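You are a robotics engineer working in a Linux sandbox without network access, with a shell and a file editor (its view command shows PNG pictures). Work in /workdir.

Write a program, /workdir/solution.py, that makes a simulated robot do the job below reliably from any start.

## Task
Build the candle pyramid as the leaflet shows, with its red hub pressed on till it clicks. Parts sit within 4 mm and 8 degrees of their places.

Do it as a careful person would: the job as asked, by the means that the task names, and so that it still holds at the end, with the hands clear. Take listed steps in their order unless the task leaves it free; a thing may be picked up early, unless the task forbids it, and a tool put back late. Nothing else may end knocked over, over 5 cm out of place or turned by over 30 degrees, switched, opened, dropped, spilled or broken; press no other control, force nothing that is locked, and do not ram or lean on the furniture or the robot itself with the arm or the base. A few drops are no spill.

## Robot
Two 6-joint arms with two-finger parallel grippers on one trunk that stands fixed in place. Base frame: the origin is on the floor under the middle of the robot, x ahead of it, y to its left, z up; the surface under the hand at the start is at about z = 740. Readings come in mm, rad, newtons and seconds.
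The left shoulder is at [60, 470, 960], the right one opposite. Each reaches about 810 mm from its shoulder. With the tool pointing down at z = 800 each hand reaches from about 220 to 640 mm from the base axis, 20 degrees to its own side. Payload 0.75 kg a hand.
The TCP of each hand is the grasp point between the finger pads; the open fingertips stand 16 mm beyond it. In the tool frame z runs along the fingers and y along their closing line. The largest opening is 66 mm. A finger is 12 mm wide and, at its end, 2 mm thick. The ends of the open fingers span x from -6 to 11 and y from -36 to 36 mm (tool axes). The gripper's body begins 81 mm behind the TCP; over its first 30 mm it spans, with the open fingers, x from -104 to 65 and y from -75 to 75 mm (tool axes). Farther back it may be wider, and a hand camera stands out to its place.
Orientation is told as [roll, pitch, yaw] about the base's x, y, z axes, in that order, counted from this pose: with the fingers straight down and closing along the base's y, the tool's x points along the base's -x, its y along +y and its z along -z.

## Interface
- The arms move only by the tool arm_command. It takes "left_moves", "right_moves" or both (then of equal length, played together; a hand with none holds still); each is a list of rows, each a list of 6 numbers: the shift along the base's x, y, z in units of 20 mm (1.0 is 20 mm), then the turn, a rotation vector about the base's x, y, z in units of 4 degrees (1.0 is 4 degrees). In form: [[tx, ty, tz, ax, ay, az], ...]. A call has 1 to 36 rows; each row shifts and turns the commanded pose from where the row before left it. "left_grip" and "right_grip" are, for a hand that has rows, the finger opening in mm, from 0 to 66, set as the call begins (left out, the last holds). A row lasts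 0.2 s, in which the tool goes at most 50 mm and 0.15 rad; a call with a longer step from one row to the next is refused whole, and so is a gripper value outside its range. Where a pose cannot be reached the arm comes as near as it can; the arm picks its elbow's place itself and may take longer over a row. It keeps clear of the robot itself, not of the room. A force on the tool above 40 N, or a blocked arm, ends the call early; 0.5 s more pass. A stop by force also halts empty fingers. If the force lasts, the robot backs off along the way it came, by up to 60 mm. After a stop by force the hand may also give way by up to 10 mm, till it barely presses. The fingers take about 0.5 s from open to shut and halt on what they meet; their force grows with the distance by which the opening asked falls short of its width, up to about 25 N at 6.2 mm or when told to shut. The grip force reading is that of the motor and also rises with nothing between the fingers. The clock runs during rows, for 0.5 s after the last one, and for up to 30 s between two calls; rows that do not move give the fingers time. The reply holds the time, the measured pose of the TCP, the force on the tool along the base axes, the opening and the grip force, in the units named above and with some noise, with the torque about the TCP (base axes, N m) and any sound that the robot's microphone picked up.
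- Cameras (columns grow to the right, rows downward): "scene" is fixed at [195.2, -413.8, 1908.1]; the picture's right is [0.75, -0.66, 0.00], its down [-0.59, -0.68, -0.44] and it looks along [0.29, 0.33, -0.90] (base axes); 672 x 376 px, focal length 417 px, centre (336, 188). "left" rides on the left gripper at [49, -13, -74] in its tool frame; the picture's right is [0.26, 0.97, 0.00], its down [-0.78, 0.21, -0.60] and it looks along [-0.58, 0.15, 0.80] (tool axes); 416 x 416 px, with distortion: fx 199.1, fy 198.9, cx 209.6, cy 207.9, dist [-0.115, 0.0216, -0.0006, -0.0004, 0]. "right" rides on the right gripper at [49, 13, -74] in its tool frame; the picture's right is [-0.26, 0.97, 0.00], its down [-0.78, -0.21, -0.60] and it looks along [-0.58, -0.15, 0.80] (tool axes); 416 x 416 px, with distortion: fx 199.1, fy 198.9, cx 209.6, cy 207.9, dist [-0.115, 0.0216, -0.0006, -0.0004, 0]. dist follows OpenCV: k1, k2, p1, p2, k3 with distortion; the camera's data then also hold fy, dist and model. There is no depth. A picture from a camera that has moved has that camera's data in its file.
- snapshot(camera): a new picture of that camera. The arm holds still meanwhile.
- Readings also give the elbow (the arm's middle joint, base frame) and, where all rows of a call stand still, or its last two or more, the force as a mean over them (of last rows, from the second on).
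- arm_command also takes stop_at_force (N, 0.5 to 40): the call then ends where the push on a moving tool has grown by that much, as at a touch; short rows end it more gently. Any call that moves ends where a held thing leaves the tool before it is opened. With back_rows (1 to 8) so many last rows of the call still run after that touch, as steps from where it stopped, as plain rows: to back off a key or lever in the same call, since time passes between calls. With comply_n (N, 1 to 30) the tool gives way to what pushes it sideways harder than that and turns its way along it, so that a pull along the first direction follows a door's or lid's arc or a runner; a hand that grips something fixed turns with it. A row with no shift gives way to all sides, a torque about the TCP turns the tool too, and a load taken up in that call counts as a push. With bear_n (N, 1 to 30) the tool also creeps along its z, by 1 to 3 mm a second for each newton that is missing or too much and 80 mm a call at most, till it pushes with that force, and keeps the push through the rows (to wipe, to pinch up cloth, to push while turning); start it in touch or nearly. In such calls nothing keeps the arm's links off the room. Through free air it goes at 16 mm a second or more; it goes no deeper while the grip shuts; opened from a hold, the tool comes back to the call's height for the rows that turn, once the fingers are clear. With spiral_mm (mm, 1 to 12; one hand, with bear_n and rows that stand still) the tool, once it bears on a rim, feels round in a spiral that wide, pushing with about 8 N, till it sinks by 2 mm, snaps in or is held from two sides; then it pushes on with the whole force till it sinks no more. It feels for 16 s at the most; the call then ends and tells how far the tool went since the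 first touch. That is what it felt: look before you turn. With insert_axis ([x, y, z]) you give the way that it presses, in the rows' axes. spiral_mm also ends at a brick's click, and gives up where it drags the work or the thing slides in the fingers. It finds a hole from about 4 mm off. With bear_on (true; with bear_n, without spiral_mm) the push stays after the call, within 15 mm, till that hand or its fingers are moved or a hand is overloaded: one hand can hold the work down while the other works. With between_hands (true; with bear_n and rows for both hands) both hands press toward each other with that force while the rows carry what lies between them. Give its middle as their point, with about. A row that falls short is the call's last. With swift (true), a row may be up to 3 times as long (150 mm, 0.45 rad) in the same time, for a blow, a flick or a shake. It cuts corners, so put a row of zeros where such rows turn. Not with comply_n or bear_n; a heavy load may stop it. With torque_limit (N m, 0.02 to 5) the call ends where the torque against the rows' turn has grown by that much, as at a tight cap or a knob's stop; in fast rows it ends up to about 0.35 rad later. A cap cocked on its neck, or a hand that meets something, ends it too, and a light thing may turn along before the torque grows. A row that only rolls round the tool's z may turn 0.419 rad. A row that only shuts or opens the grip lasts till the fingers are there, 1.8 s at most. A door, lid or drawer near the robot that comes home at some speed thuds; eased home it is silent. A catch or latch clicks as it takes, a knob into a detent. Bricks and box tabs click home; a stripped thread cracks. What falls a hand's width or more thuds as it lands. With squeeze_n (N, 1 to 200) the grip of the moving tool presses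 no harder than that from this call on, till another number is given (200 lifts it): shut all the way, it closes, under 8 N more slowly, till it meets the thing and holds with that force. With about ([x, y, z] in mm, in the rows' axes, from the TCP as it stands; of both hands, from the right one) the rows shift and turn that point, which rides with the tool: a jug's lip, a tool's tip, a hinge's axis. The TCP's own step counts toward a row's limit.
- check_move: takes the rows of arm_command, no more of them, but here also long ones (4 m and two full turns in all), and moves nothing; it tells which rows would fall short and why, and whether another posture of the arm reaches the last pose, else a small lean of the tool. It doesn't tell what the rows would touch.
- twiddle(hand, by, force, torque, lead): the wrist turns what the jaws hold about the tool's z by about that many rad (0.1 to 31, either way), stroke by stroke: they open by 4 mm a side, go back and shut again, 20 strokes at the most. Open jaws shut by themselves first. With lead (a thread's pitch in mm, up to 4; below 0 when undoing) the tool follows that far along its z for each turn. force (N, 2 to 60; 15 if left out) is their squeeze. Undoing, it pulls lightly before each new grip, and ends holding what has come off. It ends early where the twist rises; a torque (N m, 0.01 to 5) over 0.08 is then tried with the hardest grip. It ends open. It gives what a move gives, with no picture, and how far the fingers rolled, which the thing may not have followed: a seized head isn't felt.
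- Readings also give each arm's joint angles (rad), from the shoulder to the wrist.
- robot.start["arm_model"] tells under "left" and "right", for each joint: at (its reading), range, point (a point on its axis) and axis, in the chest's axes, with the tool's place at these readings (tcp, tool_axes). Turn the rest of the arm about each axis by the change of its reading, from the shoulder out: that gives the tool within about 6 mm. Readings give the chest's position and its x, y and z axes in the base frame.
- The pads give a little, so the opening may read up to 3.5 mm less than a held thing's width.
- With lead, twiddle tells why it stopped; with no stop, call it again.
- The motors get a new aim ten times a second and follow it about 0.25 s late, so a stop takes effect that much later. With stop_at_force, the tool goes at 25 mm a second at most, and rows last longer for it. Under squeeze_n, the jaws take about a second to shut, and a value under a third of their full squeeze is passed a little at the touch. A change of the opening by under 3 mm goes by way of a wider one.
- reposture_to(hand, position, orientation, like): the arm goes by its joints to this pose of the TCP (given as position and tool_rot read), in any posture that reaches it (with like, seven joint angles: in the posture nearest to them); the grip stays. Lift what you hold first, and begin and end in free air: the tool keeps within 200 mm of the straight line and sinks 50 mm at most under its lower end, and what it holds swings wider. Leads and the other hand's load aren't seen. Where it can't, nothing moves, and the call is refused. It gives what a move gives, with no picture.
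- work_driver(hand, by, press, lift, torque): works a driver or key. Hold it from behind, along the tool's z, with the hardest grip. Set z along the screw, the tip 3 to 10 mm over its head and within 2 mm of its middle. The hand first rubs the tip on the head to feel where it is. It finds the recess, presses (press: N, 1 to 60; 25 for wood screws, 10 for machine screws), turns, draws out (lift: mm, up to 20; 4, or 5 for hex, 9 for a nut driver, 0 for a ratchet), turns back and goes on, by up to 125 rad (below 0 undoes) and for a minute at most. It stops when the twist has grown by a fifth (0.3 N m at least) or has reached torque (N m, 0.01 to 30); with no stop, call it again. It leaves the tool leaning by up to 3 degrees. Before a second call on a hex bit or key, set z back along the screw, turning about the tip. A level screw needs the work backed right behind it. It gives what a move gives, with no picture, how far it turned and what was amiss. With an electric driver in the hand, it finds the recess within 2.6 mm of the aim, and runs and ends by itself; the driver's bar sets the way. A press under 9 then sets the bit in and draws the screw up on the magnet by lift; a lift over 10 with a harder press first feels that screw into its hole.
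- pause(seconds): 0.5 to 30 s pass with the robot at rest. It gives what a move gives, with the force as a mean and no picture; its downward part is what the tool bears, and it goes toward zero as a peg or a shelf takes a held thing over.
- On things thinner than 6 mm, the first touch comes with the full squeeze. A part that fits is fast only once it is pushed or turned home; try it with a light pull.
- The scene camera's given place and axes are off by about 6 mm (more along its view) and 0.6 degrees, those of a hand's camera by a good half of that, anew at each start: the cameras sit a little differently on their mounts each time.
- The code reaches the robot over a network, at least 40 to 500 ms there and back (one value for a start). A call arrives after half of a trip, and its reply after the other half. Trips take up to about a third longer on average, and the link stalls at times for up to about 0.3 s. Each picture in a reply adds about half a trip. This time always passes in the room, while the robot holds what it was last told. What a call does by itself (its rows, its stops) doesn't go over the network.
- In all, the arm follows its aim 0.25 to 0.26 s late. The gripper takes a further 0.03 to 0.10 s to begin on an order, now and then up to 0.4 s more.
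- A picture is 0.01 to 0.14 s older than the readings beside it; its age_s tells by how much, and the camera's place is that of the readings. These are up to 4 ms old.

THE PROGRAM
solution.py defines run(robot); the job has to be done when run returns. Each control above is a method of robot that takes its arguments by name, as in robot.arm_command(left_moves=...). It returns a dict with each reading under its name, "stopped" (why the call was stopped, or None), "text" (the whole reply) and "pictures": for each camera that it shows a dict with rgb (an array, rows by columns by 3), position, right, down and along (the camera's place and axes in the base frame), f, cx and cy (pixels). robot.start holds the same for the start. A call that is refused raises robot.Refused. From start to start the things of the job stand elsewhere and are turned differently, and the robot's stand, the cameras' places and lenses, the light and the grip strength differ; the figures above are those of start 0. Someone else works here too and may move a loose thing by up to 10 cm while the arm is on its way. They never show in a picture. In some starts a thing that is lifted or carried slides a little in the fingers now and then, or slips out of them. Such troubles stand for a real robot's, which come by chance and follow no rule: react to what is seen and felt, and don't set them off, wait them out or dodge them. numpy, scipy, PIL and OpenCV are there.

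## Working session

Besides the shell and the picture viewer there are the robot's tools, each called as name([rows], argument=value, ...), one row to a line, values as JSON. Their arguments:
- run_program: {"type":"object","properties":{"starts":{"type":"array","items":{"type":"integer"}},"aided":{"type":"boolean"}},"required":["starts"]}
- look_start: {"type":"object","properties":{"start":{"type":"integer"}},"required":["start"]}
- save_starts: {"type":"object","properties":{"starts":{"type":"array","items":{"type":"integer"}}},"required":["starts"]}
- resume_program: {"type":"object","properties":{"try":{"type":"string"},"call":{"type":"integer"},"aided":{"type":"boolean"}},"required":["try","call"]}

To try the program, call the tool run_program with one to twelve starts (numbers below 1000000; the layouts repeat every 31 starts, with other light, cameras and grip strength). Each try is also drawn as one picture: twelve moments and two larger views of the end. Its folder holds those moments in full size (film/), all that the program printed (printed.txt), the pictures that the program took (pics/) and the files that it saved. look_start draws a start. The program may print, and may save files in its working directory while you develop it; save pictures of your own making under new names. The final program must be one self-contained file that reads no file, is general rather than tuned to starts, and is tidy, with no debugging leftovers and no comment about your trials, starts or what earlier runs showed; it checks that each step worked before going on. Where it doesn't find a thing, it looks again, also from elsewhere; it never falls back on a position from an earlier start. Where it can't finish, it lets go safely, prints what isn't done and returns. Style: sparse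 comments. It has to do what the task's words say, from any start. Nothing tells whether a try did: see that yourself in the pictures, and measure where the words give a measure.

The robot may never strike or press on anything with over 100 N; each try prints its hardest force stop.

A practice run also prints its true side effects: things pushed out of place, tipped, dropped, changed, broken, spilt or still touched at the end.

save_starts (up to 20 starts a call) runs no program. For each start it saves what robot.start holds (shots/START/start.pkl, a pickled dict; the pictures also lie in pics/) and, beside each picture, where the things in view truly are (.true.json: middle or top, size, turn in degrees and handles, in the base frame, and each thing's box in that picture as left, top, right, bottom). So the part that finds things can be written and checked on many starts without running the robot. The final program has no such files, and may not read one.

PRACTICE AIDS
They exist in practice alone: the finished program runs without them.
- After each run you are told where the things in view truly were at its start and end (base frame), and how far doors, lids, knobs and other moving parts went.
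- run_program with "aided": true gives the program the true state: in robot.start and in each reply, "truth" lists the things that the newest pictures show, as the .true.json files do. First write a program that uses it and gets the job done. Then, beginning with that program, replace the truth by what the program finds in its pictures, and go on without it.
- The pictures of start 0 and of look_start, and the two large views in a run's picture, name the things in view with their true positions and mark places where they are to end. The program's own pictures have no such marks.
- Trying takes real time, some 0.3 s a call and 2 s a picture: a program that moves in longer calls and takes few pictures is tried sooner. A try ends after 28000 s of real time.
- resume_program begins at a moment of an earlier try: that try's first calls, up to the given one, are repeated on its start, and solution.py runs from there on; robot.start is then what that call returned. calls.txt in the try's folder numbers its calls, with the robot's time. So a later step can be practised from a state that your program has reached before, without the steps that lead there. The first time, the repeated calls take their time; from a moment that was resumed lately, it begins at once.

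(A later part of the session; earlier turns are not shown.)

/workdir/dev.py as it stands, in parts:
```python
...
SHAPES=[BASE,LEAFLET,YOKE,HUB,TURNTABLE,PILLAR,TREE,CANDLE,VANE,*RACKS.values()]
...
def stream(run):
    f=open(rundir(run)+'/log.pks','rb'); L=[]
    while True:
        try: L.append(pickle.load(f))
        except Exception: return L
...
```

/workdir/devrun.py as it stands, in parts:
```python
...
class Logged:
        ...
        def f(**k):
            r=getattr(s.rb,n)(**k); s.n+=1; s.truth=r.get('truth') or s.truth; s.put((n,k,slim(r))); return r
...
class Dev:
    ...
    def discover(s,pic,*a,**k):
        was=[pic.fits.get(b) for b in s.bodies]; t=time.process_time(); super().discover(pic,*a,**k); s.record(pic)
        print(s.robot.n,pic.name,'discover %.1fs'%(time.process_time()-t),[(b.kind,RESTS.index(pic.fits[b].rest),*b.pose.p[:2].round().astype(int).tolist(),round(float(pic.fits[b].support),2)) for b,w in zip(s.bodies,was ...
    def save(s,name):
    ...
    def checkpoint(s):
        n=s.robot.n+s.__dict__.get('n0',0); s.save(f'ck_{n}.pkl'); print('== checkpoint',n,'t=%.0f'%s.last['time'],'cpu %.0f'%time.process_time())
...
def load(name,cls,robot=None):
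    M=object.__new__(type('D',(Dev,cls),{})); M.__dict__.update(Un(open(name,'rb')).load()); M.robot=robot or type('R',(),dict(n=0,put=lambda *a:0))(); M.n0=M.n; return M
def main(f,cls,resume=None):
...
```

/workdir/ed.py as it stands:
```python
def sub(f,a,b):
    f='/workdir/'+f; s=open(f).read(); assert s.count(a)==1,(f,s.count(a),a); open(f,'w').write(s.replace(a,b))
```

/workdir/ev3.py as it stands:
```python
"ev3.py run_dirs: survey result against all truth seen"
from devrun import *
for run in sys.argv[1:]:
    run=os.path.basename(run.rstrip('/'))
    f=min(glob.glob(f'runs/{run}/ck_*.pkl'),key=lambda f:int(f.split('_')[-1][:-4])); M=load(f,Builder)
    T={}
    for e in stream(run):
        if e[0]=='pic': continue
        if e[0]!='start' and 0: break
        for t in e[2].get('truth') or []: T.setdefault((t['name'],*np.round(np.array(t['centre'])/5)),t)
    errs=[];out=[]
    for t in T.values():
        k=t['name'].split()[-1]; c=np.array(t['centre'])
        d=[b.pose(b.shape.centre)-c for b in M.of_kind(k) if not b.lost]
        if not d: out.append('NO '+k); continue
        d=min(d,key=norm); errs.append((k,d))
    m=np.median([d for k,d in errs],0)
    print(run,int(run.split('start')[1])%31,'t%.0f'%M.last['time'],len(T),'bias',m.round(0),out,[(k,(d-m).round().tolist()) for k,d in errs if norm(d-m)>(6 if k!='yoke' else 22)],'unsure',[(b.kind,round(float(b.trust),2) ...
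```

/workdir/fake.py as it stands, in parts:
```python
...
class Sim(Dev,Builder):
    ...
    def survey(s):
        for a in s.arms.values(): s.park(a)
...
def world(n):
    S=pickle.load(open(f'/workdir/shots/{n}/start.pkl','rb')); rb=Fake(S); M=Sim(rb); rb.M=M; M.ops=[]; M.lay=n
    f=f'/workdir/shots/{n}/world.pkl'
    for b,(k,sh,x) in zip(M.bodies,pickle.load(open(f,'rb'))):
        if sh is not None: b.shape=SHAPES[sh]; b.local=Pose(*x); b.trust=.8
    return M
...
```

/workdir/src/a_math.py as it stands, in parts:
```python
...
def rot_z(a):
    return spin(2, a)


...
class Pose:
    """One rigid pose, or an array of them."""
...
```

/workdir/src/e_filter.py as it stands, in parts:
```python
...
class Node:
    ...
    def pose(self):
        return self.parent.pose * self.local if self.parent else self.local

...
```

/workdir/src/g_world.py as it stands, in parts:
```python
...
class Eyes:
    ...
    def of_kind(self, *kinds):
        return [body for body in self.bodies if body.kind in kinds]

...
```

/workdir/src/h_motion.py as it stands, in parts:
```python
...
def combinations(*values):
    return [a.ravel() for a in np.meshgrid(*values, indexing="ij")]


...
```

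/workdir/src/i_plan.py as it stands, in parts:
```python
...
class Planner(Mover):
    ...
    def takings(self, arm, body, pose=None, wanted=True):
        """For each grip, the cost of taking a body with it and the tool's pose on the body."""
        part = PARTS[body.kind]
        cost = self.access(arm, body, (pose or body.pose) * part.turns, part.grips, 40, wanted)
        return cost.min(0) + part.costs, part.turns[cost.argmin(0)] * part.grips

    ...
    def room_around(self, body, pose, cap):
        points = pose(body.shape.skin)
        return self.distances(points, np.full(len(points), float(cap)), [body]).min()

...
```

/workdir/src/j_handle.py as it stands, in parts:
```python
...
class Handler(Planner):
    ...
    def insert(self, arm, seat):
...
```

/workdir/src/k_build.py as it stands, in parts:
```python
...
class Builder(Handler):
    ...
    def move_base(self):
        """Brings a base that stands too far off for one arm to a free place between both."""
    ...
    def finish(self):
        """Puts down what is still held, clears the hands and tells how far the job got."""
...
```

run_program(starts=[146,147,148,149,150,151,152,153,154,158], aided=true)

```text
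start 146: the program ran to its end; ended at 63 s after 21 calls; force stops 0; side effects: none; picture: runs/027_start146/film.png
truly, at the start (base frame, mm): pyramid base middle [480.0, -30.0, 760.0], turned -89.0 degrees; turntable middle [551.0, -525.0, 844.0], turned -167.0 degrees; little fir tree middle [544.0, 399.0, 772.0], turned -31.0 degrees; pyramid candle middle [289.0, 358.0, 782.0], turned -91.0 degrees; little fir tree middle [385.0, 183.0, 772.0], turned 96.0 degrees; pyramid candle middle [288.0, 313.0, 782.0], turned -91.0 degrees; little fir tree middle [392.0, 306.0, 772.0], turned -145.0 degrees; pyramid candle middle [288.0, 268.0, 782.0], turned -91.0 degrees; turned pillar middle [583.0, -208.0, 841.0], turned -85.0 degrees; turned pillar middle [587.0, -253.0, 841.0], turned -85.0 degrees; turned pillar middle [591.0, -298.0, 841.0], turned -85.0 degrees; three-armed yoke middle [428.0, -293.0, 745.0], turned 60.0 degrees; pyramid vane middle [356.0, 478.0, 747.0], turned 18.0 degrees; pyramid vane middle [508.0, 315.0, 765.0], turned 0.0 degrees; pyramid vane middle [508.0, 265.0, 765.0], turned 0.0 degrees; pyramid vane middle [713.0, 206.0, 747.0], turned 88.0 degrees
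truly, at the end (base frame, mm): pyramid base middle [480.0, -30.0, 760.0], turned -89.0 degrees; turntable middle [551.0, -525.0, 844.0], turned -167.0 degrees; little fir tree middle [544.0, 399.0, 772.0], turned -31.0 degrees; pyramid candle middle [289.0, 358.0, 782.0], turned -91.0 degrees; little fir tree middle [385.0, 183.0, 772.0], turned 96.0 degrees; pyramid candle middle [288.0, 313.0, 782.0], turned -91.0 degrees; little fir tree middle [392.0, 306.0, 772.0], turned -145.0 degrees; pyramid candle middle [288.0, 268.0, 782.0], turned -91.0 degrees; turned pillar middle [583.0, -208.0, 841.0], turned -85.0 degrees; turned pillar middle [587.0, -253.0, 841.0], turned -85.0 degrees; turned pillar middle [591.0, -298.0, 841.0], turned -85.0 degrees; three-armed yoke middle [428.0, -293.0, 745.0], turned 60.0 degrees; pyramid vane middle [356.0, 478.0, 747.0], turned 18.0 degrees; pyramid vane middle [508.0, 315.0, 765.0], turned 0.0 degrees; pyramid vane middle [508.0, 265.0, 765.0], turned 0.0 degrees; pyramid vane middle [713.0, 206.0, 747.0], turned 88.0 degrees

start 147: the program ran to its end; ended at 46 s after 15 calls; force stops 0; side effects: none; picture: runs/027_start147/film.png
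truly, at the start (base frame, mm): pyramid base middle [376.0, 3.0, 760.0], turned -91.0 degrees; turntable middle [590.0, -82.0, 844.0], turned 117.0 degrees; little fir tree middle [387.0, 404.0, 772.0], turned -76.0 degrees; pyramid candle middle [270.0, 417.0, 782.0], turned -84.0 degrees; little fir tree middle [383.0, 148.0, 772.0], turned -141.0 degrees; pyramid candle middle [274.0, 373.0, 782.0], turned -84.0 degrees; little fir tree middle [518.0, 23.0, 772.0], turned -45.0 degrees; pyramid candle middle [279.0, 328.0, 782.0], turned -84.0 degrees; turned pillar middle [569.0, -217.0, 841.0], turned -99.0 degrees; turned pillar middle [562.0, -261.0, 841.0], turned -99.0 degrees; turned pillar middle [554.0, -306.0, 841.0], turned -99.0 degrees; three-armed yoke middle [340.0, -215.0, 745.0], turned -95.0 degrees; pyramid vane middle [489.0, 447.0, 759.0], turned -150.0 degrees; pyramid vane middle [406.0, 267.0, 747.0], turned -94.0 degrees; pyramid vane middle [516.0, 297.0, 765.0], turned 1.0 degrees; pyramid vane middle [622.0, 176.0, 747.0], turned -23.0 degrees
truly, at the end (base frame, mm): pyramid base middle [376.0, 3.0, 760.0], turned -91.0 degrees; turntable middle [590.0, -82.0, 844.0], turned 117.0 degrees; little fir tree middle [387.0, 404.0, 772.0], turned -76.0 degrees; pyramid candle middle [270.0, 417.0, 782.0], turned -84.0 degrees; little fir tree middle [383.0, 148.0, 772.0], turned -141.0 degrees; pyramid candle middle [274.0, 373.0, 782.0], turned -84.0 degrees; little fir tree middle [518.0, 23.0, 772.0], turned -45.0 degrees; pyramid candle middle [279.0, 328.0, 782.0], turned -84.0 degrees; turned pillar middle [569.0, -217.0, 841.0], turned -99.0 degrees; turned pillar middle [562.0, -261.0, 841.0], turned -99.0 degrees; turned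 pillar middle [554.0, -306.0, 841.0], turned -99.0 degrees; three-armed yoke middle [340.0, -215.0, 745.0], turned -95.0 degrees; pyramid vane middle [489.0, 447.0, 759.0], turned -150.0 degrees; pyramid vane middle [406.0, 267.0, 747.0], turned -94.0 degrees; pyramid vane middle [516.0, 297.0, 765.0], turned 1.0 degrees; pyramid vane middle [622.0, 176.0, 747.0], turned -23.0 degrees

start 148: the program ran to its end; ended at 47 s after 17 calls; force stops 0; side effects: none; picture: runs/027_start148/film.png
truly, at the start (base frame, mm): pyramid base middle [423.0, 7.0, 760.0], turned 91.0 degrees; turntable middle [242.0, -417.0, 844.0], turned 12.0 degrees; little fir tree middle [598.0, 283.0, 772.0], turned 76.0 degrees; pyramid candle middle [208.0, 380.0, 782.0], turned -90.0 degrees; little fir tree middle [311.0, 369.0, 772.0], turned -58.0 degrees; pyramid candle middle [209.0, 335.0, 782.0], turned -90.0 degrees; little fir tree middle [276.0, 147.0, 772.0], turned -134.0 degrees; pyramid candle middle [209.0, 290.0, 782.0], turned -90.0 degrees; turned pillar middle [481.0, -200.0, 841.0], turned -79.0 degrees; turned pillar middle [490.0, -244.0, 841.0], turned -79.0 degrees; turned pillar middle [498.0, -288.0, 841.0], turned -79.0 degrees; three-armed yoke middle [260.0, -247.0, 745.0], turned 20.0 degrees; pyramid vane middle [498.0, 525.0, 747.0], turned 16.0 degrees; pyramid vane middle [419.0, 381.0, 765.0], turned 0.0 degrees; pyramid vane middle [419.0, 331.0, 765.0], turned 0.0 degrees; pyramid vane middle [290.0, 244.0, 747.0], turned -109.0 degrees
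truly, at the end (base frame, mm): pyramid base middle [423.0, 7.0, 760.0], turned 91.0 degrees; turntable middle [242.0, -417.0, 844.0], turned 12.0 degrees; little fir tree middle [598.0, 283.0, 772.0], turned 76.0 degrees; pyramid candle middle [208.0, 380.0, 782.0], turned -90.0 degrees; little fir tree middle [311.0, 369.0, 772.0], turned -58.0 degrees; pyramid candle middle [209.0, 335.0, 782.0], turned -90.0 degrees; little fir tree middle [276.0, 147.0, 772.0], turned -134.0 degrees; pyramid candle middle [209.0, 290.0, 782.0], turned -90.0 degrees; turned pillar middle [481.0, -200.0, 841.0], turned -79.0 degrees; turned pillar middle [490.0, -244.0, 841.0], turned -79.0 degrees; turned pillar middle [498.0, -288.0, 841.0], turned -79.0 degrees; three-armed yoke middle [260.0, -247.0, 745.0], turned 20.0 degrees; pyramid vane middle [498.0, 525.0, 747.0], turned 16.0 degrees; pyramid vane middle [419.0, 381.0, 765.0], turned 0.0 degrees; pyramid vane middle [419.0, 331.0, 765.0], turned 0.0 degrees; pyramid vane middle [290.0, 244.0, 747.0], turned -109.0 degrees

start 149: the program ran to its end; ended at 79 s after 32 calls; force stops 0; side effects: none; picture: runs/027_start149/film.png
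truly, at the start (base frame, mm): pyramid base middle [390.0, -141.0, 760.0], turned -82.0 degrees; turntable middle [428.0, -696.0, 835.0], turned 84.0 degrees; little fir tree middle [355.0, 375.0, 772.0], turned -66.0 degrees; pyramid candle middle [197.0, 269.0, 782.0], turned -90.0 degrees; little fir tree middle [270.0, 166.0, 772.0], turned -51.0 degrees; pyramid candle middle [196.0, 224.0, 782.0], turned -90.0 degrees; little fir tree middle [256.0, 22.0, 772.0], turned 136.0 degrees; pyramid candle middle [196.0, 179.0, 782.0], turned -90.0 degrees; turned pillar middle [432.0, -373.0, 841.0], turned -84.0 degrees; turned pillar middle [437.0, -418.0, 841.0], turned -84.0 degrees; turned pillar middle [442.0, -462.0, 841.0], turned -84.0 degrees; three-armed yoke middle [310.0, -352.0, 745.0], turned -89.0 degrees; pyramid vane middle [598.0, 257.0, 747.0], turned -122.0 degrees; pyramid vane middle [408.0, 215.0, 765.0], turned 0.0 degrees; pyramid vane middle [408.0, 165.0, 765.0], turned 0.0 degrees; pyramid vane middle [408.0, 115.0, 765.0], turned 0.0 degrees
truly, at the end (base frame, mm): pyramid base middle [390.0, -141.0, 760.0], turned -82.0 degrees; turntable middle [428.0, -696.0, 835.0], turned 84.0 degrees; little fir tree middle [355.0, 375.0, 772.0], turned -66.0 degrees; pyramid candle middle [197.0, 269.0, 782.0], turned -90.0 degrees; little fir tree middle [270.0, 166.0, 772.0], turned -51.0 degrees; pyramid candle middle [196.0, 224.0, 782.0], turned -90.0 degrees; little fir tree middle [256.0, 22.0, 772.0], turned 136.0 degrees; pyramid candle middle [196.0, 179.0, 782.0], turned -90.0 degrees; turned pillar middle [432.0, -373.0, 841.0], turned -84.0 degrees; turned pillar middle [437.0, -418.0, 841.0], turned -84.0 degrees; turned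 pillar middle [442.0, -462.0, 841.0], turned -84.0 degrees; three-armed yoke middle [310.0, -352.0, 745.0], turned -89.0 degrees; pyramid vane middle [598.0, 257.0, 747.0], turned -122.0 degrees; pyramid vane middle [408.0, 215.0, 765.0], turned 0.0 degrees; pyramid vane middle [408.0, 165.0, 765.0], turned 0.0 degrees; pyramid vane middle [408.0, 115.0, 765.0], turned 0.0 degrees

start 150: the program ran to its end; ended at 90 s after 39 calls; force stops 0; side effects: none; picture: runs/027_start150/film.png
truly, at the start (base frame, mm): pyramid base middle [428.0, 14.0, 760.0], turned -87.0 degrees; turntable middle [639.0, -467.0, 835.0], turned -130.0 degrees; little fir tree middle [346.0, 164.0, 772.0], turned -125.0 degrees; pyramid candle middle [244.0, 447.0, 782.0], turned -82.0 degrees; little fir tree middle [249.0, 20.0, 772.0], turned -112.0 degrees; pyramid candle middle [250.0, 402.0, 782.0], turned -82.0 degrees; little fir tree middle [261.0, -56.0, 772.0], turned -110.0 degrees; pyramid candle middle [257.0, 357.0, 782.0], turned -82.0 degrees; turned pillar middle [573.0, -200.0, 841.0], turned -99.0 degrees; turned pillar middle [565.0, -244.0, 841.0], turned -99.0 degrees; turned pillar middle [558.0, -288.0, 841.0], turned -99.0 degrees; three-armed yoke middle [297.0, -197.0, 745.0], turned -167.0 degrees; pyramid vane middle [538.0, 442.0, 747.0], turned 170.0 degrees; pyramid vane middle [652.0, 368.0, 747.0], turned 154.0 degrees; pyramid vane middle [597.0, 240.0, 747.0], turned 20.0 degrees; pyramid vane middle [458.0, 265.0, 765.0], turned 0.0 degrees
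truly, at the end (base frame, mm): pyramid base middle [428.0, 14.0, 760.0], turned -87.0 degrees; turntable middle [639.0, -467.0, 835.0], turned -130.0 degrees; little fir tree middle [346.0, 164.0, 772.0], turned -125.0 degrees; pyramid candle middle [244.0, 447.0, 782.0], turned -82.0 degrees; little fir tree middle [249.0, 20.0, 772.0], turned -112.0 degrees; pyramid candle middle [250.0, 402.0, 782.0], turned -82.0 degrees; little fir tree middle [261.0, -56.0, 772.0], turned -110.0 degrees; pyramid candle middle [257.0, 357.0, 782.0], turned -82.0 degrees; turned pillar middle [573.0, -200.0, 841.0], turned -99.0 degrees; turned pillar middle [565.0, -244.0, 841.0], turned -99.0 degrees; turned pillar middle [558.0, -288.0, 841.0], turned -99.0 degrees; three-armed yoke middle [297.0, -197.0, 745.0], turned -167.0 degrees; pyramid vane middle [538.0, 442.0, 747.0], turned 170.0 degrees; pyramid vane middle [652.0, 368.0, 747.0], turned 154.0 degrees; pyramid vane middle [597.0, 240.0, 747.0], turned 20.0 degrees; pyramid vane middle [458.0, 265.0, 765.0], turned 0.0 degrees
                              ^^^^^^^^^^^^^^^^
AttributeError: 'Fit' object has no attribute 'rest'

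start 151: the program ran to its end; ended at 48 s after 19 calls; force stops 0; side effects: none; picture: runs/027_start151/film.png
truly, at the start (base frame, mm): pyramid base middle [425.0, -86.0, 760.0], turned -88.0 degrees; turntable middle [671.0, -471.0, 844.0], turned -52.0 degrees; little fir tree middle [337.0, 267.0, 772.0], turned 122.0 degrees; pyramid candle middle [260.0, 384.0, 782.0], turned -94.0 degrees; little fir tree middle [622.0, 307.0, 772.0], turned -160.0 degrees; pyramid candle middle [256.0, 339.0, 782.0], turned -94.0 degrees; little fir tree middle [260.0, -219.0, 772.0], turned -163.0 degrees; pyramid candle middle [253.0, 294.0, 782.0], turned -94.0 degrees; turned pillar middle [518.0, -241.0, 841.0], turned -83.0 degrees; turned pillar middle [523.0, -286.0, 841.0], turned -83.0 degrees; turned pillar middle [529.0, -330.0, 841.0], turned -83.0 degrees; three-armed yoke middle [343.0, -392.0, 745.0], turned -93.0 degrees; pyramid vane middle [573.0, 143.0, 747.0], turned -93.0 degrees; pyramid vane middle [444.0, 409.0, 756.0], turned 140.0 degrees; pyramid vane middle [456.0, 281.0, 765.0], turned 0.0 degrees; pyramid vane middle [456.0, 231.0, 765.0], turned 0.0 degrees
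truly, at the end (base frame, mm): pyramid base middle [425.0, -86.0, 760.0], turned -88.0 degrees; turntable middle [671.0, -471.0, 844.0], turned -52.0 degrees; little fir tree middle [337.0, 267.0, 772.0], turned 122.0 degrees; pyramid candle middle [260.0, 384.0, 782.0], turned -94.0 degrees; little fir tree middle [622.0, 307.0, 772.0], turned -160.0 degrees; pyramid candle middle [256.0, 339.0, 782.0], turned -94.0 degrees; little fir tree middle [260.0, -219.0, 772.0], turned -163.0 degrees; pyramid candle middle [253.0, 294.0, 782.0], turned -94.0 degrees; turned pillar middle [518.0, -241.0, 841.0], turned -83.0 degrees; turned pillar middle [523.0, -286.0, 841.0], turned -83.0 degrees; turned pillar middle [529.0, -330.0, 841.0], turned -83.0 degrees; three-armed yoke middle [343.0, -392.0, 745.0], turned -93.0 degrees; pyramid vane middle [573.0, 143.0, 747.0], turned -93.0 degrees; pyramid vane middle [444.0, 409.0, 756.0], turned 140.0 degrees; pyramid vane middle [456.0, 281.0, 765.0], turned 0.0 degrees; pyramid vane middle [456.0, 231.0, 765.0], turned 0.0 degrees

start 152: the program ran to its end; ended at 96 s after 29 calls; force stops 0; side effects: none; picture: runs/027_start152/film.png
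truly, at the start (base frame, mm): pyramid base middle [484.0, -52.0, 760.0], turned -91.0 degrees; turntable middle [450.0, -425.0, 835.0], turned 166.0 degrees; little fir tree middle [393.0, 259.0, 772.0], turned 140.0 degrees; pyramid candle middle [283.0, 365.0, 782.0], turned -81.0 degrees; little fir tree middle [378.0, 198.0, 772.0], turned -172.0 degrees; pyramid candle middle [290.0, 321.0, 782.0], turned -81.0 degrees; little fir tree middle [324.0, -18.0, 772.0], turned -88.0 degrees; pyramid candle middle [297.0, 276.0, 782.0], turned -81.0 degrees; turned pillar middle [627.0, -302.0, 841.0], turned -114.0 degrees; turned pillar middle [608.0, -343.0, 841.0], turned -114.0 degrees; turned pillar middle [590.0, -384.0, 841.0], turned -114.0 degrees; three-armed yoke middle [371.0, -260.0, 745.0], turned -93.0 degrees; pyramid vane middle [430.0, 491.0, 747.0], turned -162.0 degrees; pyramid vane middle [611.0, 309.0, 747.0], turned -71.0 degrees; pyramid vane middle [636.0, 177.0, 747.0], turned 45.0 degrees; pyramid vane middle [508.0, 215.0, 765.0], turned 0.0 degrees
truly, at the end (base frame, mm): pyramid base middle [484.0, -52.0, 760.0], turned -91.0 degrees; turntable middle [450.0, -425.0, 835.0], turned 166.0 degrees; little fir tree middle [393.0, 259.0, 772.0], turned 140.0 degrees; pyramid candle middle [283.0, 365.0, 782.0], turned -81.0 degrees; little fir tree middle [378.0, 198.0, 772.0], turned -172.0 degrees; pyramid candle middle [290.0, 321.0, 782.0], turned -81.0 degrees; little fir tree middle [324.0, -18.0, 772.0], turned -88.0 degrees; pyramid candle middle [297.0, 276.0, 782.0], turned -81.0 degrees; turned pillar middle [627.0, -302.0, 841.0], turned -114.0 degrees; turned pillar middle [608.0, -343.0, 841.0], turned -114.0 degrees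; turned pillar middle [590.0, -384.0, 841.0], turned -114.0 degrees; three-armed yoke middle [371.0, -260.0, 745.0], turned -93.0 degrees; pyramid vane middle [430.0, 491.0, 747.0], turned -162.0 degrees; pyramid vane middle [611.0, 309.0, 747.0], turned -71.0 degrees; pyramid vane middle [636.0, 177.0, 747.0], turned 45.0 degrees; pyramid vane middle [508.0, 215.0, 765.0], turned 0.0 degrees

start 153: the program ran to its end; ended at 82 s after 27 calls; force stops 0; side effects: none; picture: runs/027_start153/film.png
truly, at the start (base frame, mm): pyramid base middle [479.0, -108.0, 760.0], turned -95.0 degrees; turntable middle [629.0, -308.0, 844.0], turned 84.0 degrees; little fir tree middle [280.0, 74.0, 772.0], turned 43.0 degrees; pyramid candle middle [306.0, 358.0, 782.0], turned -91.0 degrees; little fir tree middle [376.0, 130.0, 772.0], turned -128.0 degrees; pyramid candle middle [305.0, 313.0, 782.0], turned -91.0 degrees; little fir tree middle [359.0, 35.0, 772.0], turned 119.0 degrees; pyramid candle middle [304.0, 268.0, 782.0], turned -91.0 degrees; turned pillar middle [522.0, -273.0, 841.0], turned -99.0 degrees; turned pillar middle [516.0, -317.0, 841.0], turned -99.0 degrees; turned pillar middle [509.0, -362.0, 841.0], turned -99.0 degrees; three-armed yoke middle [335.0, -338.0, 745.0], turned -99.0 degrees; pyramid vane middle [508.0, 421.0, 747.0], turned 162.0 degrees; pyramid vane middle [508.0, 265.0, 765.0], turned 0.0 degrees; pyramid vane middle [626.0, 317.0, 747.0], turned -76.0 degrees; pyramid vane middle [521.0, 173.0, 747.0], turned 74.0 degrees
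truly, at the end (base frame, mm): pyramid base middle [479.0, -108.0, 760.0], turned -95.0 degrees; turntable middle [629.0, -308.0, 844.0], turned 84.0 degrees; little fir tree middle [280.0, 74.0, 772.0], turned 43.0 degrees; pyramid candle middle [306.0, 358.0, 782.0], turned -91.0 degrees; little fir tree middle [376.0, 130.0, 772.0], turned -128.0 degrees; pyramid candle middle [305.0, 313.0, 782.0], turned -91.0 degrees; little fir tree middle [359.0, 35.0, 772.0], turned 119.0 degrees; pyramid candle middle [304.0, 268.0, 782.0], turned -91.0 degrees; turned pillar middle [522.0, -273.0, 841.0], turned -99.0 degrees; turned pillar middle [516.0, -317.0, 841.0], turned -99.0 degrees; turned pillar middle [509.0, -362.0, 841.0], turned -99.0 degrees; three-armed yoke middle [335.0, -338.0, 745.0], turned -99.0 degrees; pyramid vane middle [626.0, 317.0, 747.0], turned -76.0 degrees; pyramid vane middle [521.0, 173.0, 747.0], turned 74.0 degrees; pyramid vane middle [638.0, 160.0, 747.0], turned 84.0 degrees; pyramid vane middle [508.0, 65.0, 765.0], turned 0.0 degrees

start 154: the program ran to its end; ended at 70 s after 22 calls; force stops 0; side effects: none; picture: runs/027_start154/film.png
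truly, at the start (base frame, mm): pyramid base middle [340.0, 42.0, 760.0], turned 1.0 degrees; turntable middle [529.0, -175.0, 844.0], turned -164.0 degrees; little fir tree middle [218.0, 542.0, 772.0], turned -26.0 degrees; pyramid candle middle [211.0, 458.0, 782.0], turned -91.0 degrees; little fir tree middle [288.0, 438.0, 772.0], turned 50.0 degrees; pyramid candle middle [210.0, 413.0, 782.0], turned -91.0 degrees; little fir tree middle [206.0, 213.0, 777.0], turned -91.0 degrees; pyramid candle middle [209.0, 368.0, 782.0], turned -91.0 degrees; turned pillar middle [405.0, -190.0, 841.0], turned -89.0 degrees; turned pillar middle [406.0, -235.0, 841.0], turned -89.0 degrees; turned pillar middle [407.0, -280.0, 841.0], turned -89.0 degrees; three-armed yoke middle [275.0, -182.0, 745.0], turned 89.0 degrees; pyramid vane middle [558.0, 334.0, 747.0], turned 41.0 degrees; pyramid vane middle [295.0, 306.0, 747.0], turned 65.0 degrees; pyramid vane middle [408.0, 365.0, 765.0], turned 0.0 degrees; pyramid vane middle [509.0, 141.0, 747.0], turned -107.0 degrees
truly, at the end (base frame, mm): pyramid base middle [340.0, 42.0, 760.0], turned 1.0 degrees; turntable middle [529.0, -175.0, 844.0], turned -164.0 degrees; little fir tree middle [218.0, 542.0, 772.0], turned -26.0 degrees; pyramid candle middle [211.0, 458.0, 782.0], turned -91.0 degrees; little fir tree middle [288.0, 438.0, 772.0], turned 50.0 degrees; pyramid candle middle [210.0, 413.0, 782.0], turned -91.0 degrees; little fir tree middle [206.0, 213.0, 777.0], turned -91.0 degrees; pyramid candle middle [209.0, 368.0, 782.0], turned -91.0 degrees; turned pillar middle [405.0, -190.0, 841.0], turned -89.0 degrees; turned pillar middle [406.0, -235.0, 841.0], turned -89.0 degrees; turned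 pillar middle [407.0, -280.0, 841.0], turned -89.0 degrees; three-armed yoke middle [275.0, -182.0, 745.0], turned 89.0 degrees; pyramid vane middle [558.0, 334.0, 747.0], turned 41.0 degrees; pyramid vane middle [295.0, 306.0, 747.0], turned 65.0 degrees; pyramid vane middle [408.0, 365.0, 765.0], turned 0.0 degrees; pyramid vane middle [509.0, 141.0, 747.0], turned -107.0 degrees

start 158: the program ran to its end; ended at 59 s after 22 calls; force stops 0; side effects: none; picture: runs/027_start158/film.png
truly, at the start (base frame, mm): pyramid base middle [403.0, 3.0, 760.0], turned 97.0 degrees; turntable middle [544.0, -250.0, 844.0], turned -53.0 degrees; little fir tree middle [238.0, 12.0, 751.0], turned -83.0 degrees; pyramid candle middle [197.0, 360.0, 782.0], turned -90.0 degrees; little fir tree middle [562.0, 247.0, 772.0], turned 144.0 degrees; pyramid candle middle [197.0, 315.0, 782.0], turned -90.0 degrees; little fir tree middle [243.0, 493.0, 751.0], turned 132.0 degrees; pyramid candle middle [197.0, 270.0, 782.0], turned -90.0 degrees; turned pillar middle [434.0, -175.0, 841.0], turned -91.0 degrees; turned pillar middle [433.0, -220.0, 841.0], turned -91.0 degrees; turned pillar middle [432.0, -265.0, 841.0], turned -91.0 degrees; three-armed yoke middle [276.0, -264.0, 745.0], turned -78.0 degrees; pyramid vane middle [409.0, 424.0, 765.0], turned 0.0 degrees; pyramid vane middle [420.0, 534.0, 747.0], turned -165.0 degrees; pyramid vane middle [409.0, 324.0, 765.0], turned 0.0 degrees; pyramid vane middle [275.0, 252.0, 747.0], turned -85.0 degrees
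truly, at the end (base frame, mm): pyramid base middle [403.0, 3.0, 760.0], turned 97.0 degrees; turntable middle [544.0, -250.0, 844.0], turned -53.0 degrees; little fir tree middle [238.0, 12.0, 751.0], turned -83.0 degrees; pyramid candle middle [197.0, 360.0, 782.0], turned -90.0 degrees; little fir tree middle [562.0, 247.0, 772.0], turned 144.0 degrees; pyramid candle middle [197.0, 315.0, 782.0], turned -90.0 degrees; little fir tree middle [243.0, 493.0, 751.0], turned 132.0 degrees; pyramid candle middle [197.0, 270.0, 782.0], turned -90.0 degrees; turned pillar middle [434.0, -175.0, 841.0], turned -91.0 degrees; turned pillar middle [433.0, -220.0, 841.0], turned -91.0 degrees; turned pillar middle [432.0, -265.0, 841.0], turned -91.0 degrees; three-armed yoke middle [276.0, -264.0, 745.0], turned -78.0 degrees; pyramid vane middle [409.0, 424.0, 765.0], turned 0.0 degrees; pyramid vane middle [420.0, 534.0, 747.0], turned -165.0 degrees; pyramid vane middle [409.0, 324.0, 765.0], turned 0.0 degrees; pyramid vane middle [275.0, 252.0, 747.0], turned -85.0 degrees
```

```bash
cd /workdir && python - <<'E'
from ed import sub
sub('devrun.py',"for b,w in zip(s.bodies,was) if pic.fits.get(b) is not w]","for b,w in zip(s.bodies,was) if pic.fits.get(b) is not w and hasattr(pic.fits[b],'rest')]")
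E
cat > mkworld.py <<'E'
from devrun import *
for run in sys.argv[1:]:
    run=os.path.basename(run.rstrip('/')); n=int(run.split('start')[1])%31
    F=glob.glob(f'runs/{run}/ck_*.pkl'); first=min([int(f.split('_')[-1][:-4]) for f in F]+[999])
    r=[e for e in stream(run) if e[0]=='pic' and e[1]<=first][-1][2]
    W=[(k,None if lost else s,x) for k,s,x,lost,par in r['bodies']]
    pickle.dump(W,open(f'/workdir/shots/{n}/world.pkl','wb'))
    if any(s is None for k,s,x in W): print(run,n,[k for k,s,x in W if s is None])
E
python mkworld.py runs/026_* runs/027_*; python ev3.py $(ls runs/02[67]_*/ck_* | xargs -n1 dirname) | sed "s/('yoke', \[[^]]*\])//"
```

```text
026_start136 12 ['pillar', 'candle']
026_start137 13 ['hub', 'pillar', 'tree', 'candle', 'candle', 'candle', 'vane', 'vane']
026_start139 15 ['turntable', 'rack', 'tree', 'tree']
026_start142 18 ['rack']
027_start150 26 ['pillar']
026_start138 14 t50 16 bias [ 2. -2.  0.] [] [] unsure [] 
026_start140 16 t58 16 bias [ 5. -3.  0.] [] [] unsure [] 
026_start141 17 t86 16 bias [1. 1. 0.] [] [] unsure [] 
026_start142 18 t102 19 bias [-5. -1.  0.] [] [] unsure [('rack', -0.1)] THOROUGH
026_start143 19 t59 16 bias [ 1. -5. -0.] [] [] unsure [] 
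026_start144 20 t66 16 bias [ 1. -5. -0.] [] [] unsure [] 
026_start145 21 t54 16 bias [-3. -2. -0.] [] [] unsure [] 
027_start146 22 t63 16 bias [-1.  1. -0.] [] [] unsure [] 
027_start147 23 t46 16 bias [ 6. -4. -0.] [] [] unsure [] 
027_start148 24 t46 16 bias [-2. -1. -0.] [] [] unsure [] 
027_start149 25 t79 16 bias [ 4. -1.  0.] [] [] unsure [] THOROUGH
027_start151 27 t48 16 bias [ 5. -0.  0.] [] [, ('vane', [-4.0, 0.0, 4.0])] unsure [] 
027_start152 28 t96 16 bias [ 2.  2. -0.] [] [] unsure [('rack', 0.05)] THOROUGH
027_start153 29 t81 16 bias [ 3. -3.  0.] [] [] unsure [] 
027_start154 30 t70 16 bias [ 6. -7.  0.] [] [] unsure [] 
027_start158 3 t59 16 bias [-4.  1. -0.] [] [] unsure [] 
```

```bash
cd /workdir && cat > fill.py <<'E'
from devrun import *
for run in ['026_start136','026_start137','026_start139','027_start150']:
    n=int(run.split('start')[1])%31; f=f'shots/{n}/world.pkl'; W=pickle.load(open(f,'rb')); T={}
    for e in stream(run):
        if e[0]!='pic':
            for t in e[2].get('truth') or []: T[(t['name'],*np.round(np.array(t['centre'])/9))]=t
    for t in T.values():
        k=t['name'].split()[-1]; c=np.array(t['centre'])
        if k in('pillar','candle','tree','turntable','vane') and not any(w[0]==k and w[1] is not None and norm(Pose(*w[2])(SHAPES[w[1]].centre)-c)<45 for w in W):
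            I=[i for i,w in enumerate(W) if w[0]==k and w[1] is None]
            if I:
                sh=dict(pillar=PILLAR,candle=CANDLE,tree=TREE,turntable=TURNTABLE,vane=VANE)[k]; W[I[0]]=(k,SHAPES.index(sh),(c-sh.centre,np.eye(3))); print(n,k,c)
    for i,w in enumerate(W):
        if w[0]=='hub' and w[1] is None: W[i]=('hub',3,(vec(330,-520,740),np.eye(3)))
    print(n,[w[0] for w in W if w[1] is None]); pickle.dump(W,open(f,'wb'))
E
python fill.py; python - <<'E'
import pickle
S=pickle.load(open('/workdir/shots/0/start.pkl','rb'))
for j in S['arm_model']['left']['joints'] if 'joints' in S['arm_model']['left'] else []: print(j)
print(S['arm_model']['left'].keys())
E
cat > t41.py <<'E'
from fake import *
M=world(7); M.survey()
for b in M.bodies: b.shape=None
v=M.of_kind('vane')[0]; v.shape=VANE; P=PARTS['vane']; arm=M.arms['left']
rest=[r for r in RESTS if r.kind=='vane'][0].pose
ok=np.zeros((len(P.costs),12),int)
for k in range(12):
    c=M.takings(arm,v,Pose((420,300,740),rot_z(k*30*DEG))*rest)[0]; ok[:,k]=np.isfinite(c)
for g,o,c in zip(P.grips,ok,P.costs):
    z=g.R[:,2]; print(g(PAD).round(),'pitch %d roll %d'%(np.arcsin(z[0])/DEG,np.arctan2(z[1],-z[2])/DEG),'cam',('+' if g.R[0,0]>0 else '-'),''.join(map(str,o)),round(c,1)) if o.any() else 0
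E
python t41.py
```

```text
12 ['pillar', 'candle']
13 tree [390. 146. 772.]
13 candle [308. 254. 782.]
13 candle [313. 209. 782.]
13 candle [318. 164. 782.]
13 vane [334. 396. 747.]
13 vane [508. 115. 765.]
13 ['pillar']
15 turntable [ 731. -457.  835.]
15 tree [274. 150. 772.]
15 tree [626.  79. 772.]
15 ['rack']
26 ['pillar']
dict_keys(['at', 'range', 'point', 'axis', 'slides', 'tcp', 'tool_axes'])
[3. 0. 5.] pitch -29 roll 0 cam - 111111111111 0.6
[3. 0. 5.] pitch -29 roll 0 cam + 111111111111 1.1
[3. 0. 5.] pitch -14 roll 0 cam - 111011111111 0.7
[3. 0. 5.] pitch -14 roll 0 cam + 111011111111 1.2
[3. 0. 5.] pitch 0 roll 0 cam - 110111111111 0.7
[3. 0. 5.] pitch 0 roll 0 cam + 110111111111 1.2
[3. 0. 5.] pitch 14 roll 0 cam - 101111111111 0.3
[3. 0. 5.] pitch 14 roll 0 cam + 101111111111 0.8
[3. 0. 5.] pitch 29 roll 0 cam - 110011001111 0.2
[3. 0. 5.] pitch 29 roll 0 cam + 001111001111 0.7
[3. 0. 5.] pitch 45 roll 0 cam - 010000001111 0.1
[3. 0. 5.] pitch 45 roll 0 cam + 001110001110 0.6
[3. 0. 5.] pitch 59 roll 0 cam - 000000001111 0.3
[14.  0.  5.] pitch -29 roll 0 cam - 111111111111 1.0
[14.  0.  5.] pitch -29 roll 0 cam + 111111111111 1.5
[14.  0.  5.] pitch -14 roll 0 cam - 111011111111 1.2
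[14.  0.  5.] pitch -14 roll 0 cam + 111011111111 1.7
[14.  0.  5.] pitch 0 roll 0 cam - 110111111111 1.1
[14.  0.  5.] pitch 0 roll 0 cam + 110111111111 1.6
[14.  0.  5.] pitch 14 roll 0 cam - 100111111111 0.8
[14.  0.  5.] pitch 14 roll 0 cam + 101111111111 1.3
[14.  0.  5.] pitch 29 roll 0 cam - 111011001111 0.6
[14.  0.  5.] pitch 29 roll 0 cam + 001111001111 1.1
[14.  0.  5.] pitch 45 roll 0 cam - 010000001111 0.6
[14.  0.  5.] pitch 45 roll 0 cam + 001110001111 1.1
[14.  0.  5.] pitch 59 roll 0 cam - 000000001111 0.7
[27.  0.  5.] pitch -29 roll 0 cam - 111111111111 1.5
[27.  0.  5.] pitch -29 roll 0 cam + 101111111111 2.0
[27.  0.  5.] pitch -14 roll 0 cam - 111011111111 1.7
[27.  0.  5.] pitch -14 roll 0 cam + 111011111111 2.2
[27.  0.  5.] pitch 0 roll 0 cam - 110111111111 1.6
[27.  0.  5.] pitch 0 roll 0 cam + 110111111111 2.1
[27.  0.  5.] pitch 14 roll 0 cam - 100111111111 1.3
[27.  0.  5.] pitch 14 roll 0 cam + 100111111111 1.8
[27.  0.  5.] pitch 29 roll 0 cam - 111011111111 1.1
[27.  0.  5.] pitch 29 roll 0 cam + 101111001111 1.6
[27.  0.  5.] pitch 45 roll 0 cam - 010000001111 1.1
[27.  0.  5.] pitch 45 roll 0 cam + 001110001111 1.6
[27.  0.  5.] pitch 59 roll 0 cam - 000000001111 1.2
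[22.  1.  2.] pitch -25 roll 20 cam - 111101111111 1.5
[22.  1.  2.] pitch -25 roll 20 cam + 011101111111 2.0
[23.  1.  2.] pitch 0 roll 20 cam - 111101111111 1.5
[23.  1.  2.] pitch 0 roll 20 cam + 011111111111 2.0
[24.  1.  2.] pitch 25 roll 20 cam - 001101111111 1.1
[24.  1.  2.] pitch 25 roll 20 cam + 001111111111 1.6
[25.  1.  3.] pitch 50 roll 20 cam - 001100011111 1.0
[25.  1.  3.] pitch 50 roll 20 cam + 001110011111 1.5
[22.  2.  3.] pitch -25 roll 40 cam - 111110011111 1.5
[22.  2.  3.] pitch -25 roll 40 cam + 111110011110 2.0
[23.  2.  2.] pitch 0 roll 40 cam - 111111111111 1.5
[23.  2.  2.] pitch 0 roll 40 cam + 111111111110 2.0
[24.  2.  3.] pitch 25 roll 40 cam - 111110111110 1.1
[24.  2.  3.] pitch 25 roll 40 cam + 111111111110 1.6
[25.  1.  3.] pitch 50 roll 40 cam - 111100011110 1.0
[25.  1.  3.] pitch 50 roll 40 cam + 001100011110 1.5
[22.  2.  3.] pitch -25 roll 59 cam - 111111111111 1.5
[22.  2.  3.] pitch -25 roll 59 cam + 111111100001 2.0
[23.  3.  3.] pitch 0 roll 59 cam - 111111100111 1.5
[23.  3.  3.] pitch 0 roll 59 cam + 111111110001 2.0
[24.  2.  3.] pitch 25 roll 59 cam - 111111000001 1.1
[24.  2.  3.] pitch 25 roll 59 cam + 111111111001 1.6
[25.  2.  4.] pitch 50 roll 59 cam - 111100000011 1.0
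[25.  2.  4.] pitch 50 roll 59 cam + 011000011110 1.5
[22.  3.  4.] pitch -25 roll 75 cam - 111111101111 1.5
[22.  3.  4.] pitch -25 roll 75 cam + 111111101111 2.0
[23.  3.  4.] pitch 0 roll 75 cam - 111111110111 1.5
[23.  3.  4.] pitch 0 roll 75 cam + 111111110111 2.0
[24.  3.  4.] pitch 25 roll 75 cam - 111001111111 1.1
[24.  3.  4.] pitch 25 roll 75 cam + 111001111110 1.6
[25.  2.  4.] pitch 50 roll 75 cam - 111000011111 1.0
[25.  2.  4.] pitch 50 roll 75 cam + 011000011110 1.5
```

```bash
cd /workdir && python - <<'E'
import pickle,numpy as np
S=pickle.load(open('/workdir/shots/0/start.pkl','rb'))
print(np.round(S['arm_model']['left']['range'],2).tolist())
E
(V=1 python fake.py 7 > /tmp/f7.txt 2>&1 &  V=1 python fake.py 6 > /tmp/f6.txt 2>&1; wait); grep 'vane\|take\|turned' /tmp/f7.txt | tail -52 | cut -c1-150; grep 'candle\|take' /tmp/f6.txt | tail -12 | cut -c1-150
```

```text
[[-3.05, 3.05], [-1.82, 1.22], [0.0, 0.0], [0.03, 3.11], [-3.05, 3.05], [-1.83, 2.2], [-3.05, 3.05]]
137 take [227. 230. 744.] 0.14 grip [ 2.  4. 47.] 45.0
155 take [231. 186. 745.] 0.22 grip [-2. -4. 47.] 45.0
170 take [235. 140. 745.] 0.6 grip [-1.  5. 47.] 45.0
186 take [ 373. -523.  740.] 0.19 grip [ 1. -3. 11.] 30.0
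204 vane [(1.2, 'right', 0), (2.67, 'right', 0), (1.69, 'right', 0), (1.2, 'right', 0), (1.11, 'right', 0), (1.09, 'right', 0)]
204 take [328. -71. 756.] 38.94 grip [3. 0. 5.] 30.0
222 sits vane after 1 [-0. -0. -3.] 0.0 0.4
222 vane []
229 put down vane 3.39 [368. 378. 756.] 30.0
236 vane [(3.03, 'left', 0), (3.69, 'left', -60), (3.95, 'left', -120), (3.88, 'left', 140), (3.62, 'left', 80)]
236 take [368. 378. 756.] 30.0 grip [14.  0.  5.] 45.0
254 sits vane after 1 [-0.01  0.   -3.41] 0.03 0.4
254 vane []
261 put down vane 20.65 [487.  32. 757.] 3.44
267 vane []
273 put down vane 3.03 [341. 139. 756.] 30.0
280 vane [(2.71, 'right', 0), (2.66, 'right', 0), (3.16, 'right', 0), (3.51, 'right', -80)]
280 take [341. 139. 756.] 30.0 grip [3. 0. 5.] 30.0
297 sits vane after 1 [ 0.  0. -3.] 0.0 0.4
297 vane []
304 put down vane 3.44 [335. 136. 756.] 36.0
311 vane [(3.6, 'right', -60), (2.94, 'right', 0), (2.84, 'right', 0)]
311 take [335. 136. 756.] 35.97 grip [3. 0. 5.] 30.0
328 sits vane after 1 [-0. -0. -3.] 0.0 0.4
328 vane []
335 put down vane 20.34 [317. 334. 753.] 75.0
341 vane []
347 put down vane 20.34 [283. 362. 753.] 75.0
353 vane []
359 put down vane 20.37 [509. 375. 756.] 36.0
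365 vane []
371 put down vane 20.41 [298. 201. 756.] 36.0
377 vane []
383 put down vane 4.76 [311. 199. 756.] 30.0
390 vane [(6.71, 'left', -80), (6.95, 'left', 140)]
399 turned right -80.0 [ -0.  -0.   0.  -0.  -0. -80.]
399 vane [(5.96, 'left', 0)]
399 take [311. 199. 756.] 30.03 grip [27.  0.  5.] 45.0
415 sits vane after 1 [ 0. -0. -3.] 0.0 0.4
415 vane []
421 put down vane 20.5 [319. 359. 756.] 36.0
428 vane []
435 put down vane 20.35 [307. 342. 756.] 36.0
441 vane []
447 put down vane 4.93 [295. 224. 756.] 30.0
454 vane [(5.9, 'left', -120)]
463 turned right -80.0 [ -0.   0.   0.  -0.   0. -80.]
463 vane [(5.55, 'left', -40)]
471 turned right -40.0 [ -0.   0.   0.  -0.   0. -40.]
471 vane [(4.98, 'left', 0)]
471 take [295. 224. 756.] 30.04 grip [27.  0.  5.] 45.0
486 sits vane after 1 [-0. -0. -3.] 0.0 0.4
230 put down candle 20.34 [345. 299. 740.] 0.0
236 candle []
242 put down candle 20.34 [327. 296. 740.] 0.0
248 candle []
254 put down candle 20.34 [333. 290. 740.] 0.0
260 candle []
266 put down candle 20.34 [326. 295. 740.] 0.0
272 candle []
278 put down candle 20.36 [289. 256. 740.] 0.0
284 candle []
290 put down candle 20.34 [355. 299. 740.] 0.0
Not in place: 1 x candle, 1 x hub, 6 x vane
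```

```bash
cd /workdir && cat > solution.py <<'E'
import sys; sys.path.insert(0,'/workdir')
from devrun import *
def job(M):
    M.survey(); M.checkpoint()
    def sites():
        places=[]
        for x,y in zip(*combinations(np.arange(300,580,10.),np.arange(-200,150,10.))):
            spot=vec(x,y,TABLE_Z)
            if norm(spot-M.base.pose.p)>70:
                room=M.room_around(M.base,Pose(spot),30)
                if room>8: places.append((norm(spot[:2]-(400,0))/200+(1-room/30)**2,Pose(spot,rot_z(45*DEG)@M.base.pose.R)))
        return sorted(places,key=lambda p:p[0])[:12]
    M.base_sites=sites; print(M.base.pose.p,[p[1].p for p in sites()][:2])
    M.move_base(); M.finish()
run=main(job,Builder)
E
```

```text
(no output)
```

run_program(starts=[172,175], aided=true)

```text
start 172: the program ran to its end; ended at 134 s after 48 calls; force stops 0; side effects: none; picture: runs/028_start172/film.png
truly, at the start (base frame, mm): pyramid base middle [571.0, -88.0, 760.0], turned 1.0 degrees; turntable middle [433.0, -465.0, 844.0], turned 5.0 degrees; little fir tree middle [333.0, 359.0, 772.0], turned 88.0 degrees; pyramid candle middle [289.0, 350.0, 782.0], turned -90.0 degrees; little fir tree middle [268.0, 6.0, 772.0], turned -176.0 degrees; pyramid candle middle [289.0, 305.0, 782.0], turned -90.0 degrees; little fir tree middle [389.0, 282.0, 772.0], turned 90.0 degrees; pyramid candle middle [289.0, 260.0, 782.0], turned -90.0 degrees; turned pillar middle [568.0, -298.0, 841.0], turned -98.0 degrees; turned pillar middle [562.0, -342.0, 841.0], turned -98.0 degrees; turned pillar middle [556.0, -387.0, 841.0], turned -98.0 degrees; three-armed yoke middle [317.0, -310.0, 745.0], turned -89.0 degrees; pyramid vane middle [441.0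, 435.0, 747.0], turned -130.0 degrees; pyramid vane middle [638.0, 101.0, 747.0], turned 72.0 degrees; pyramid vane middle [373.0, 25.0, 747.0], turned 79.0 degrees; pyramid vane middle [561.0, 169.0, 747.0], turned 67.0 degrees
truly, at the end (base frame, mm): pyramid base middle [503.0, -88.0, 760.0], turned 16.0 degrees; turntable middle [433.0, -465.0, 844.0], turned 5.0 degrees; little fir tree middle [333.0, 359.0, 772.0], turned 88.0 degrees; pyramid candle middle [289.0, 350.0, 782.0], turned -90.0 degrees; little fir tree middle [268.0, 6.0, 772.0], turned -176.0 degrees; pyramid candle middle [289.0, 305.0, 782.0], turned -90.0 degrees; little fir tree middle [389.0, 282.0, 772.0], turned 90.0 degrees; pyramid candle middle [289.0, 260.0, 782.0], turned -90.0 degrees; turned pillar middle [568.0, -298.0, 841.0], turned -98.0 degrees; turned pillar middle [562.0, -342.0, 841.0], turned -98.0 degrees; turned pillar middle [556.0, -387.0, 841.0], turned -98.0 degrees; three-armed yoke middle [317.0, -310.0, 745.0], turned -89.0 degrees; pyramid vane middle [441.0, 435.0, 747.0], turned -130.0 degrees; pyramid vane middle [638.0, 101.0, 747.0], turned 72.0 degrees; pyramid vane middle [373.0, 25.0, 747.0], turned 79.0 degrees; pyramid vane middle [561.0, 169.0, 747.0], turned 67.0 degrees

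start 175: the program ran to its end; ended at 135 s after 56 calls; force stops 0; side effects: none; picture: runs/028_start175/film.png
truly, at the start (base frame, mm): pyramid base middle [585.0, -22.0, 760.0], turned 93.0 degrees; turntable middle [543.0, -498.0, 844.0], turned 56.0 degrees; little fir tree middle [394.0, 71.0, 772.0], turned 64.0 degrees; pyramid candle middle [287.0, 453.0, 782.0], turned -83.0 degrees; little fir tree middle [387.0, 126.0, 772.0], turned 64.0 degrees; pyramid candle middle [292.0, 408.0, 782.0], turned -83.0 degrees; little fir tree middle [320.0, 77.0, 772.0], turned 55.0 degrees; pyramid candle middle [298.0, 363.0, 782.0], turned -83.0 degrees; turned pillar middle [528.0, -211.0, 841.0], turned -87.0 degrees; turned pillar middle [530.0, -256.0, 841.0], turned -87.0 degrees; turned pillar middle [532.0, -301.0, 841.0], turned -87.0 degrees; three-armed yoke middle [368.0, -173.0, 745.0], turned -87.0 degrees; pyramid vane middle [651.0, 418.0, 747.0], turned 3.0 degrees; pyramid vane middle [410.0, 552.0, 747.0], turned -75.0 degrees; pyramid vane middle [493.0, 291.0, 765.0], turned 0.0 degrees; pyramid vane middle [493.0, 241.0, 765.0], turned 0.0 degrees
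truly, at the end (base frame, mm): pyramid base middle [479.0, -34.0, 760.0], turned 169.0 degrees; turntable middle [543.0, -498.0, 844.0], turned 56.0 degrees; little fir tree middle [394.0, 71.0, 772.0], turned 64.0 degrees; pyramid candle middle [287.0, 453.0, 782.0], turned -83.0 degrees; little fir tree middle [387.0, 126.0, 772.0], turned 64.0 degrees; pyramid candle middle [292.0, 408.0, 782.0], turned -83.0 degrees; little fir tree middle [320.0, 77.0, 772.0], turned 55.0 degrees; pyramid candle middle [298.0, 363.0, 782.0], turned -83.0 degrees; turned pillar middle [528.0, -211.0, 841.0], turned -87.0 degrees; turned pillar middle [530.0, -256.0, 841.0], turned -87.0 degrees; turned pillar middle [532.0, -301.0, 841.0], turned -87.0 degrees; three-armed yoke middle [368.0, -173.0, 745.0], turned -87.0 degrees; pyramid vane middle [651.0, 418.0, 747.0], turned 3.0 degrees; pyramid vane middle [410.0, 552.0, 747.0], turned -75.0 degrees; pyramid vane middle [493.0, 291.0, 765.0], turned 0.0 degrees; pyramid vane middle [493.0, 241.0, 765.0], turned 0.0 degrees
```

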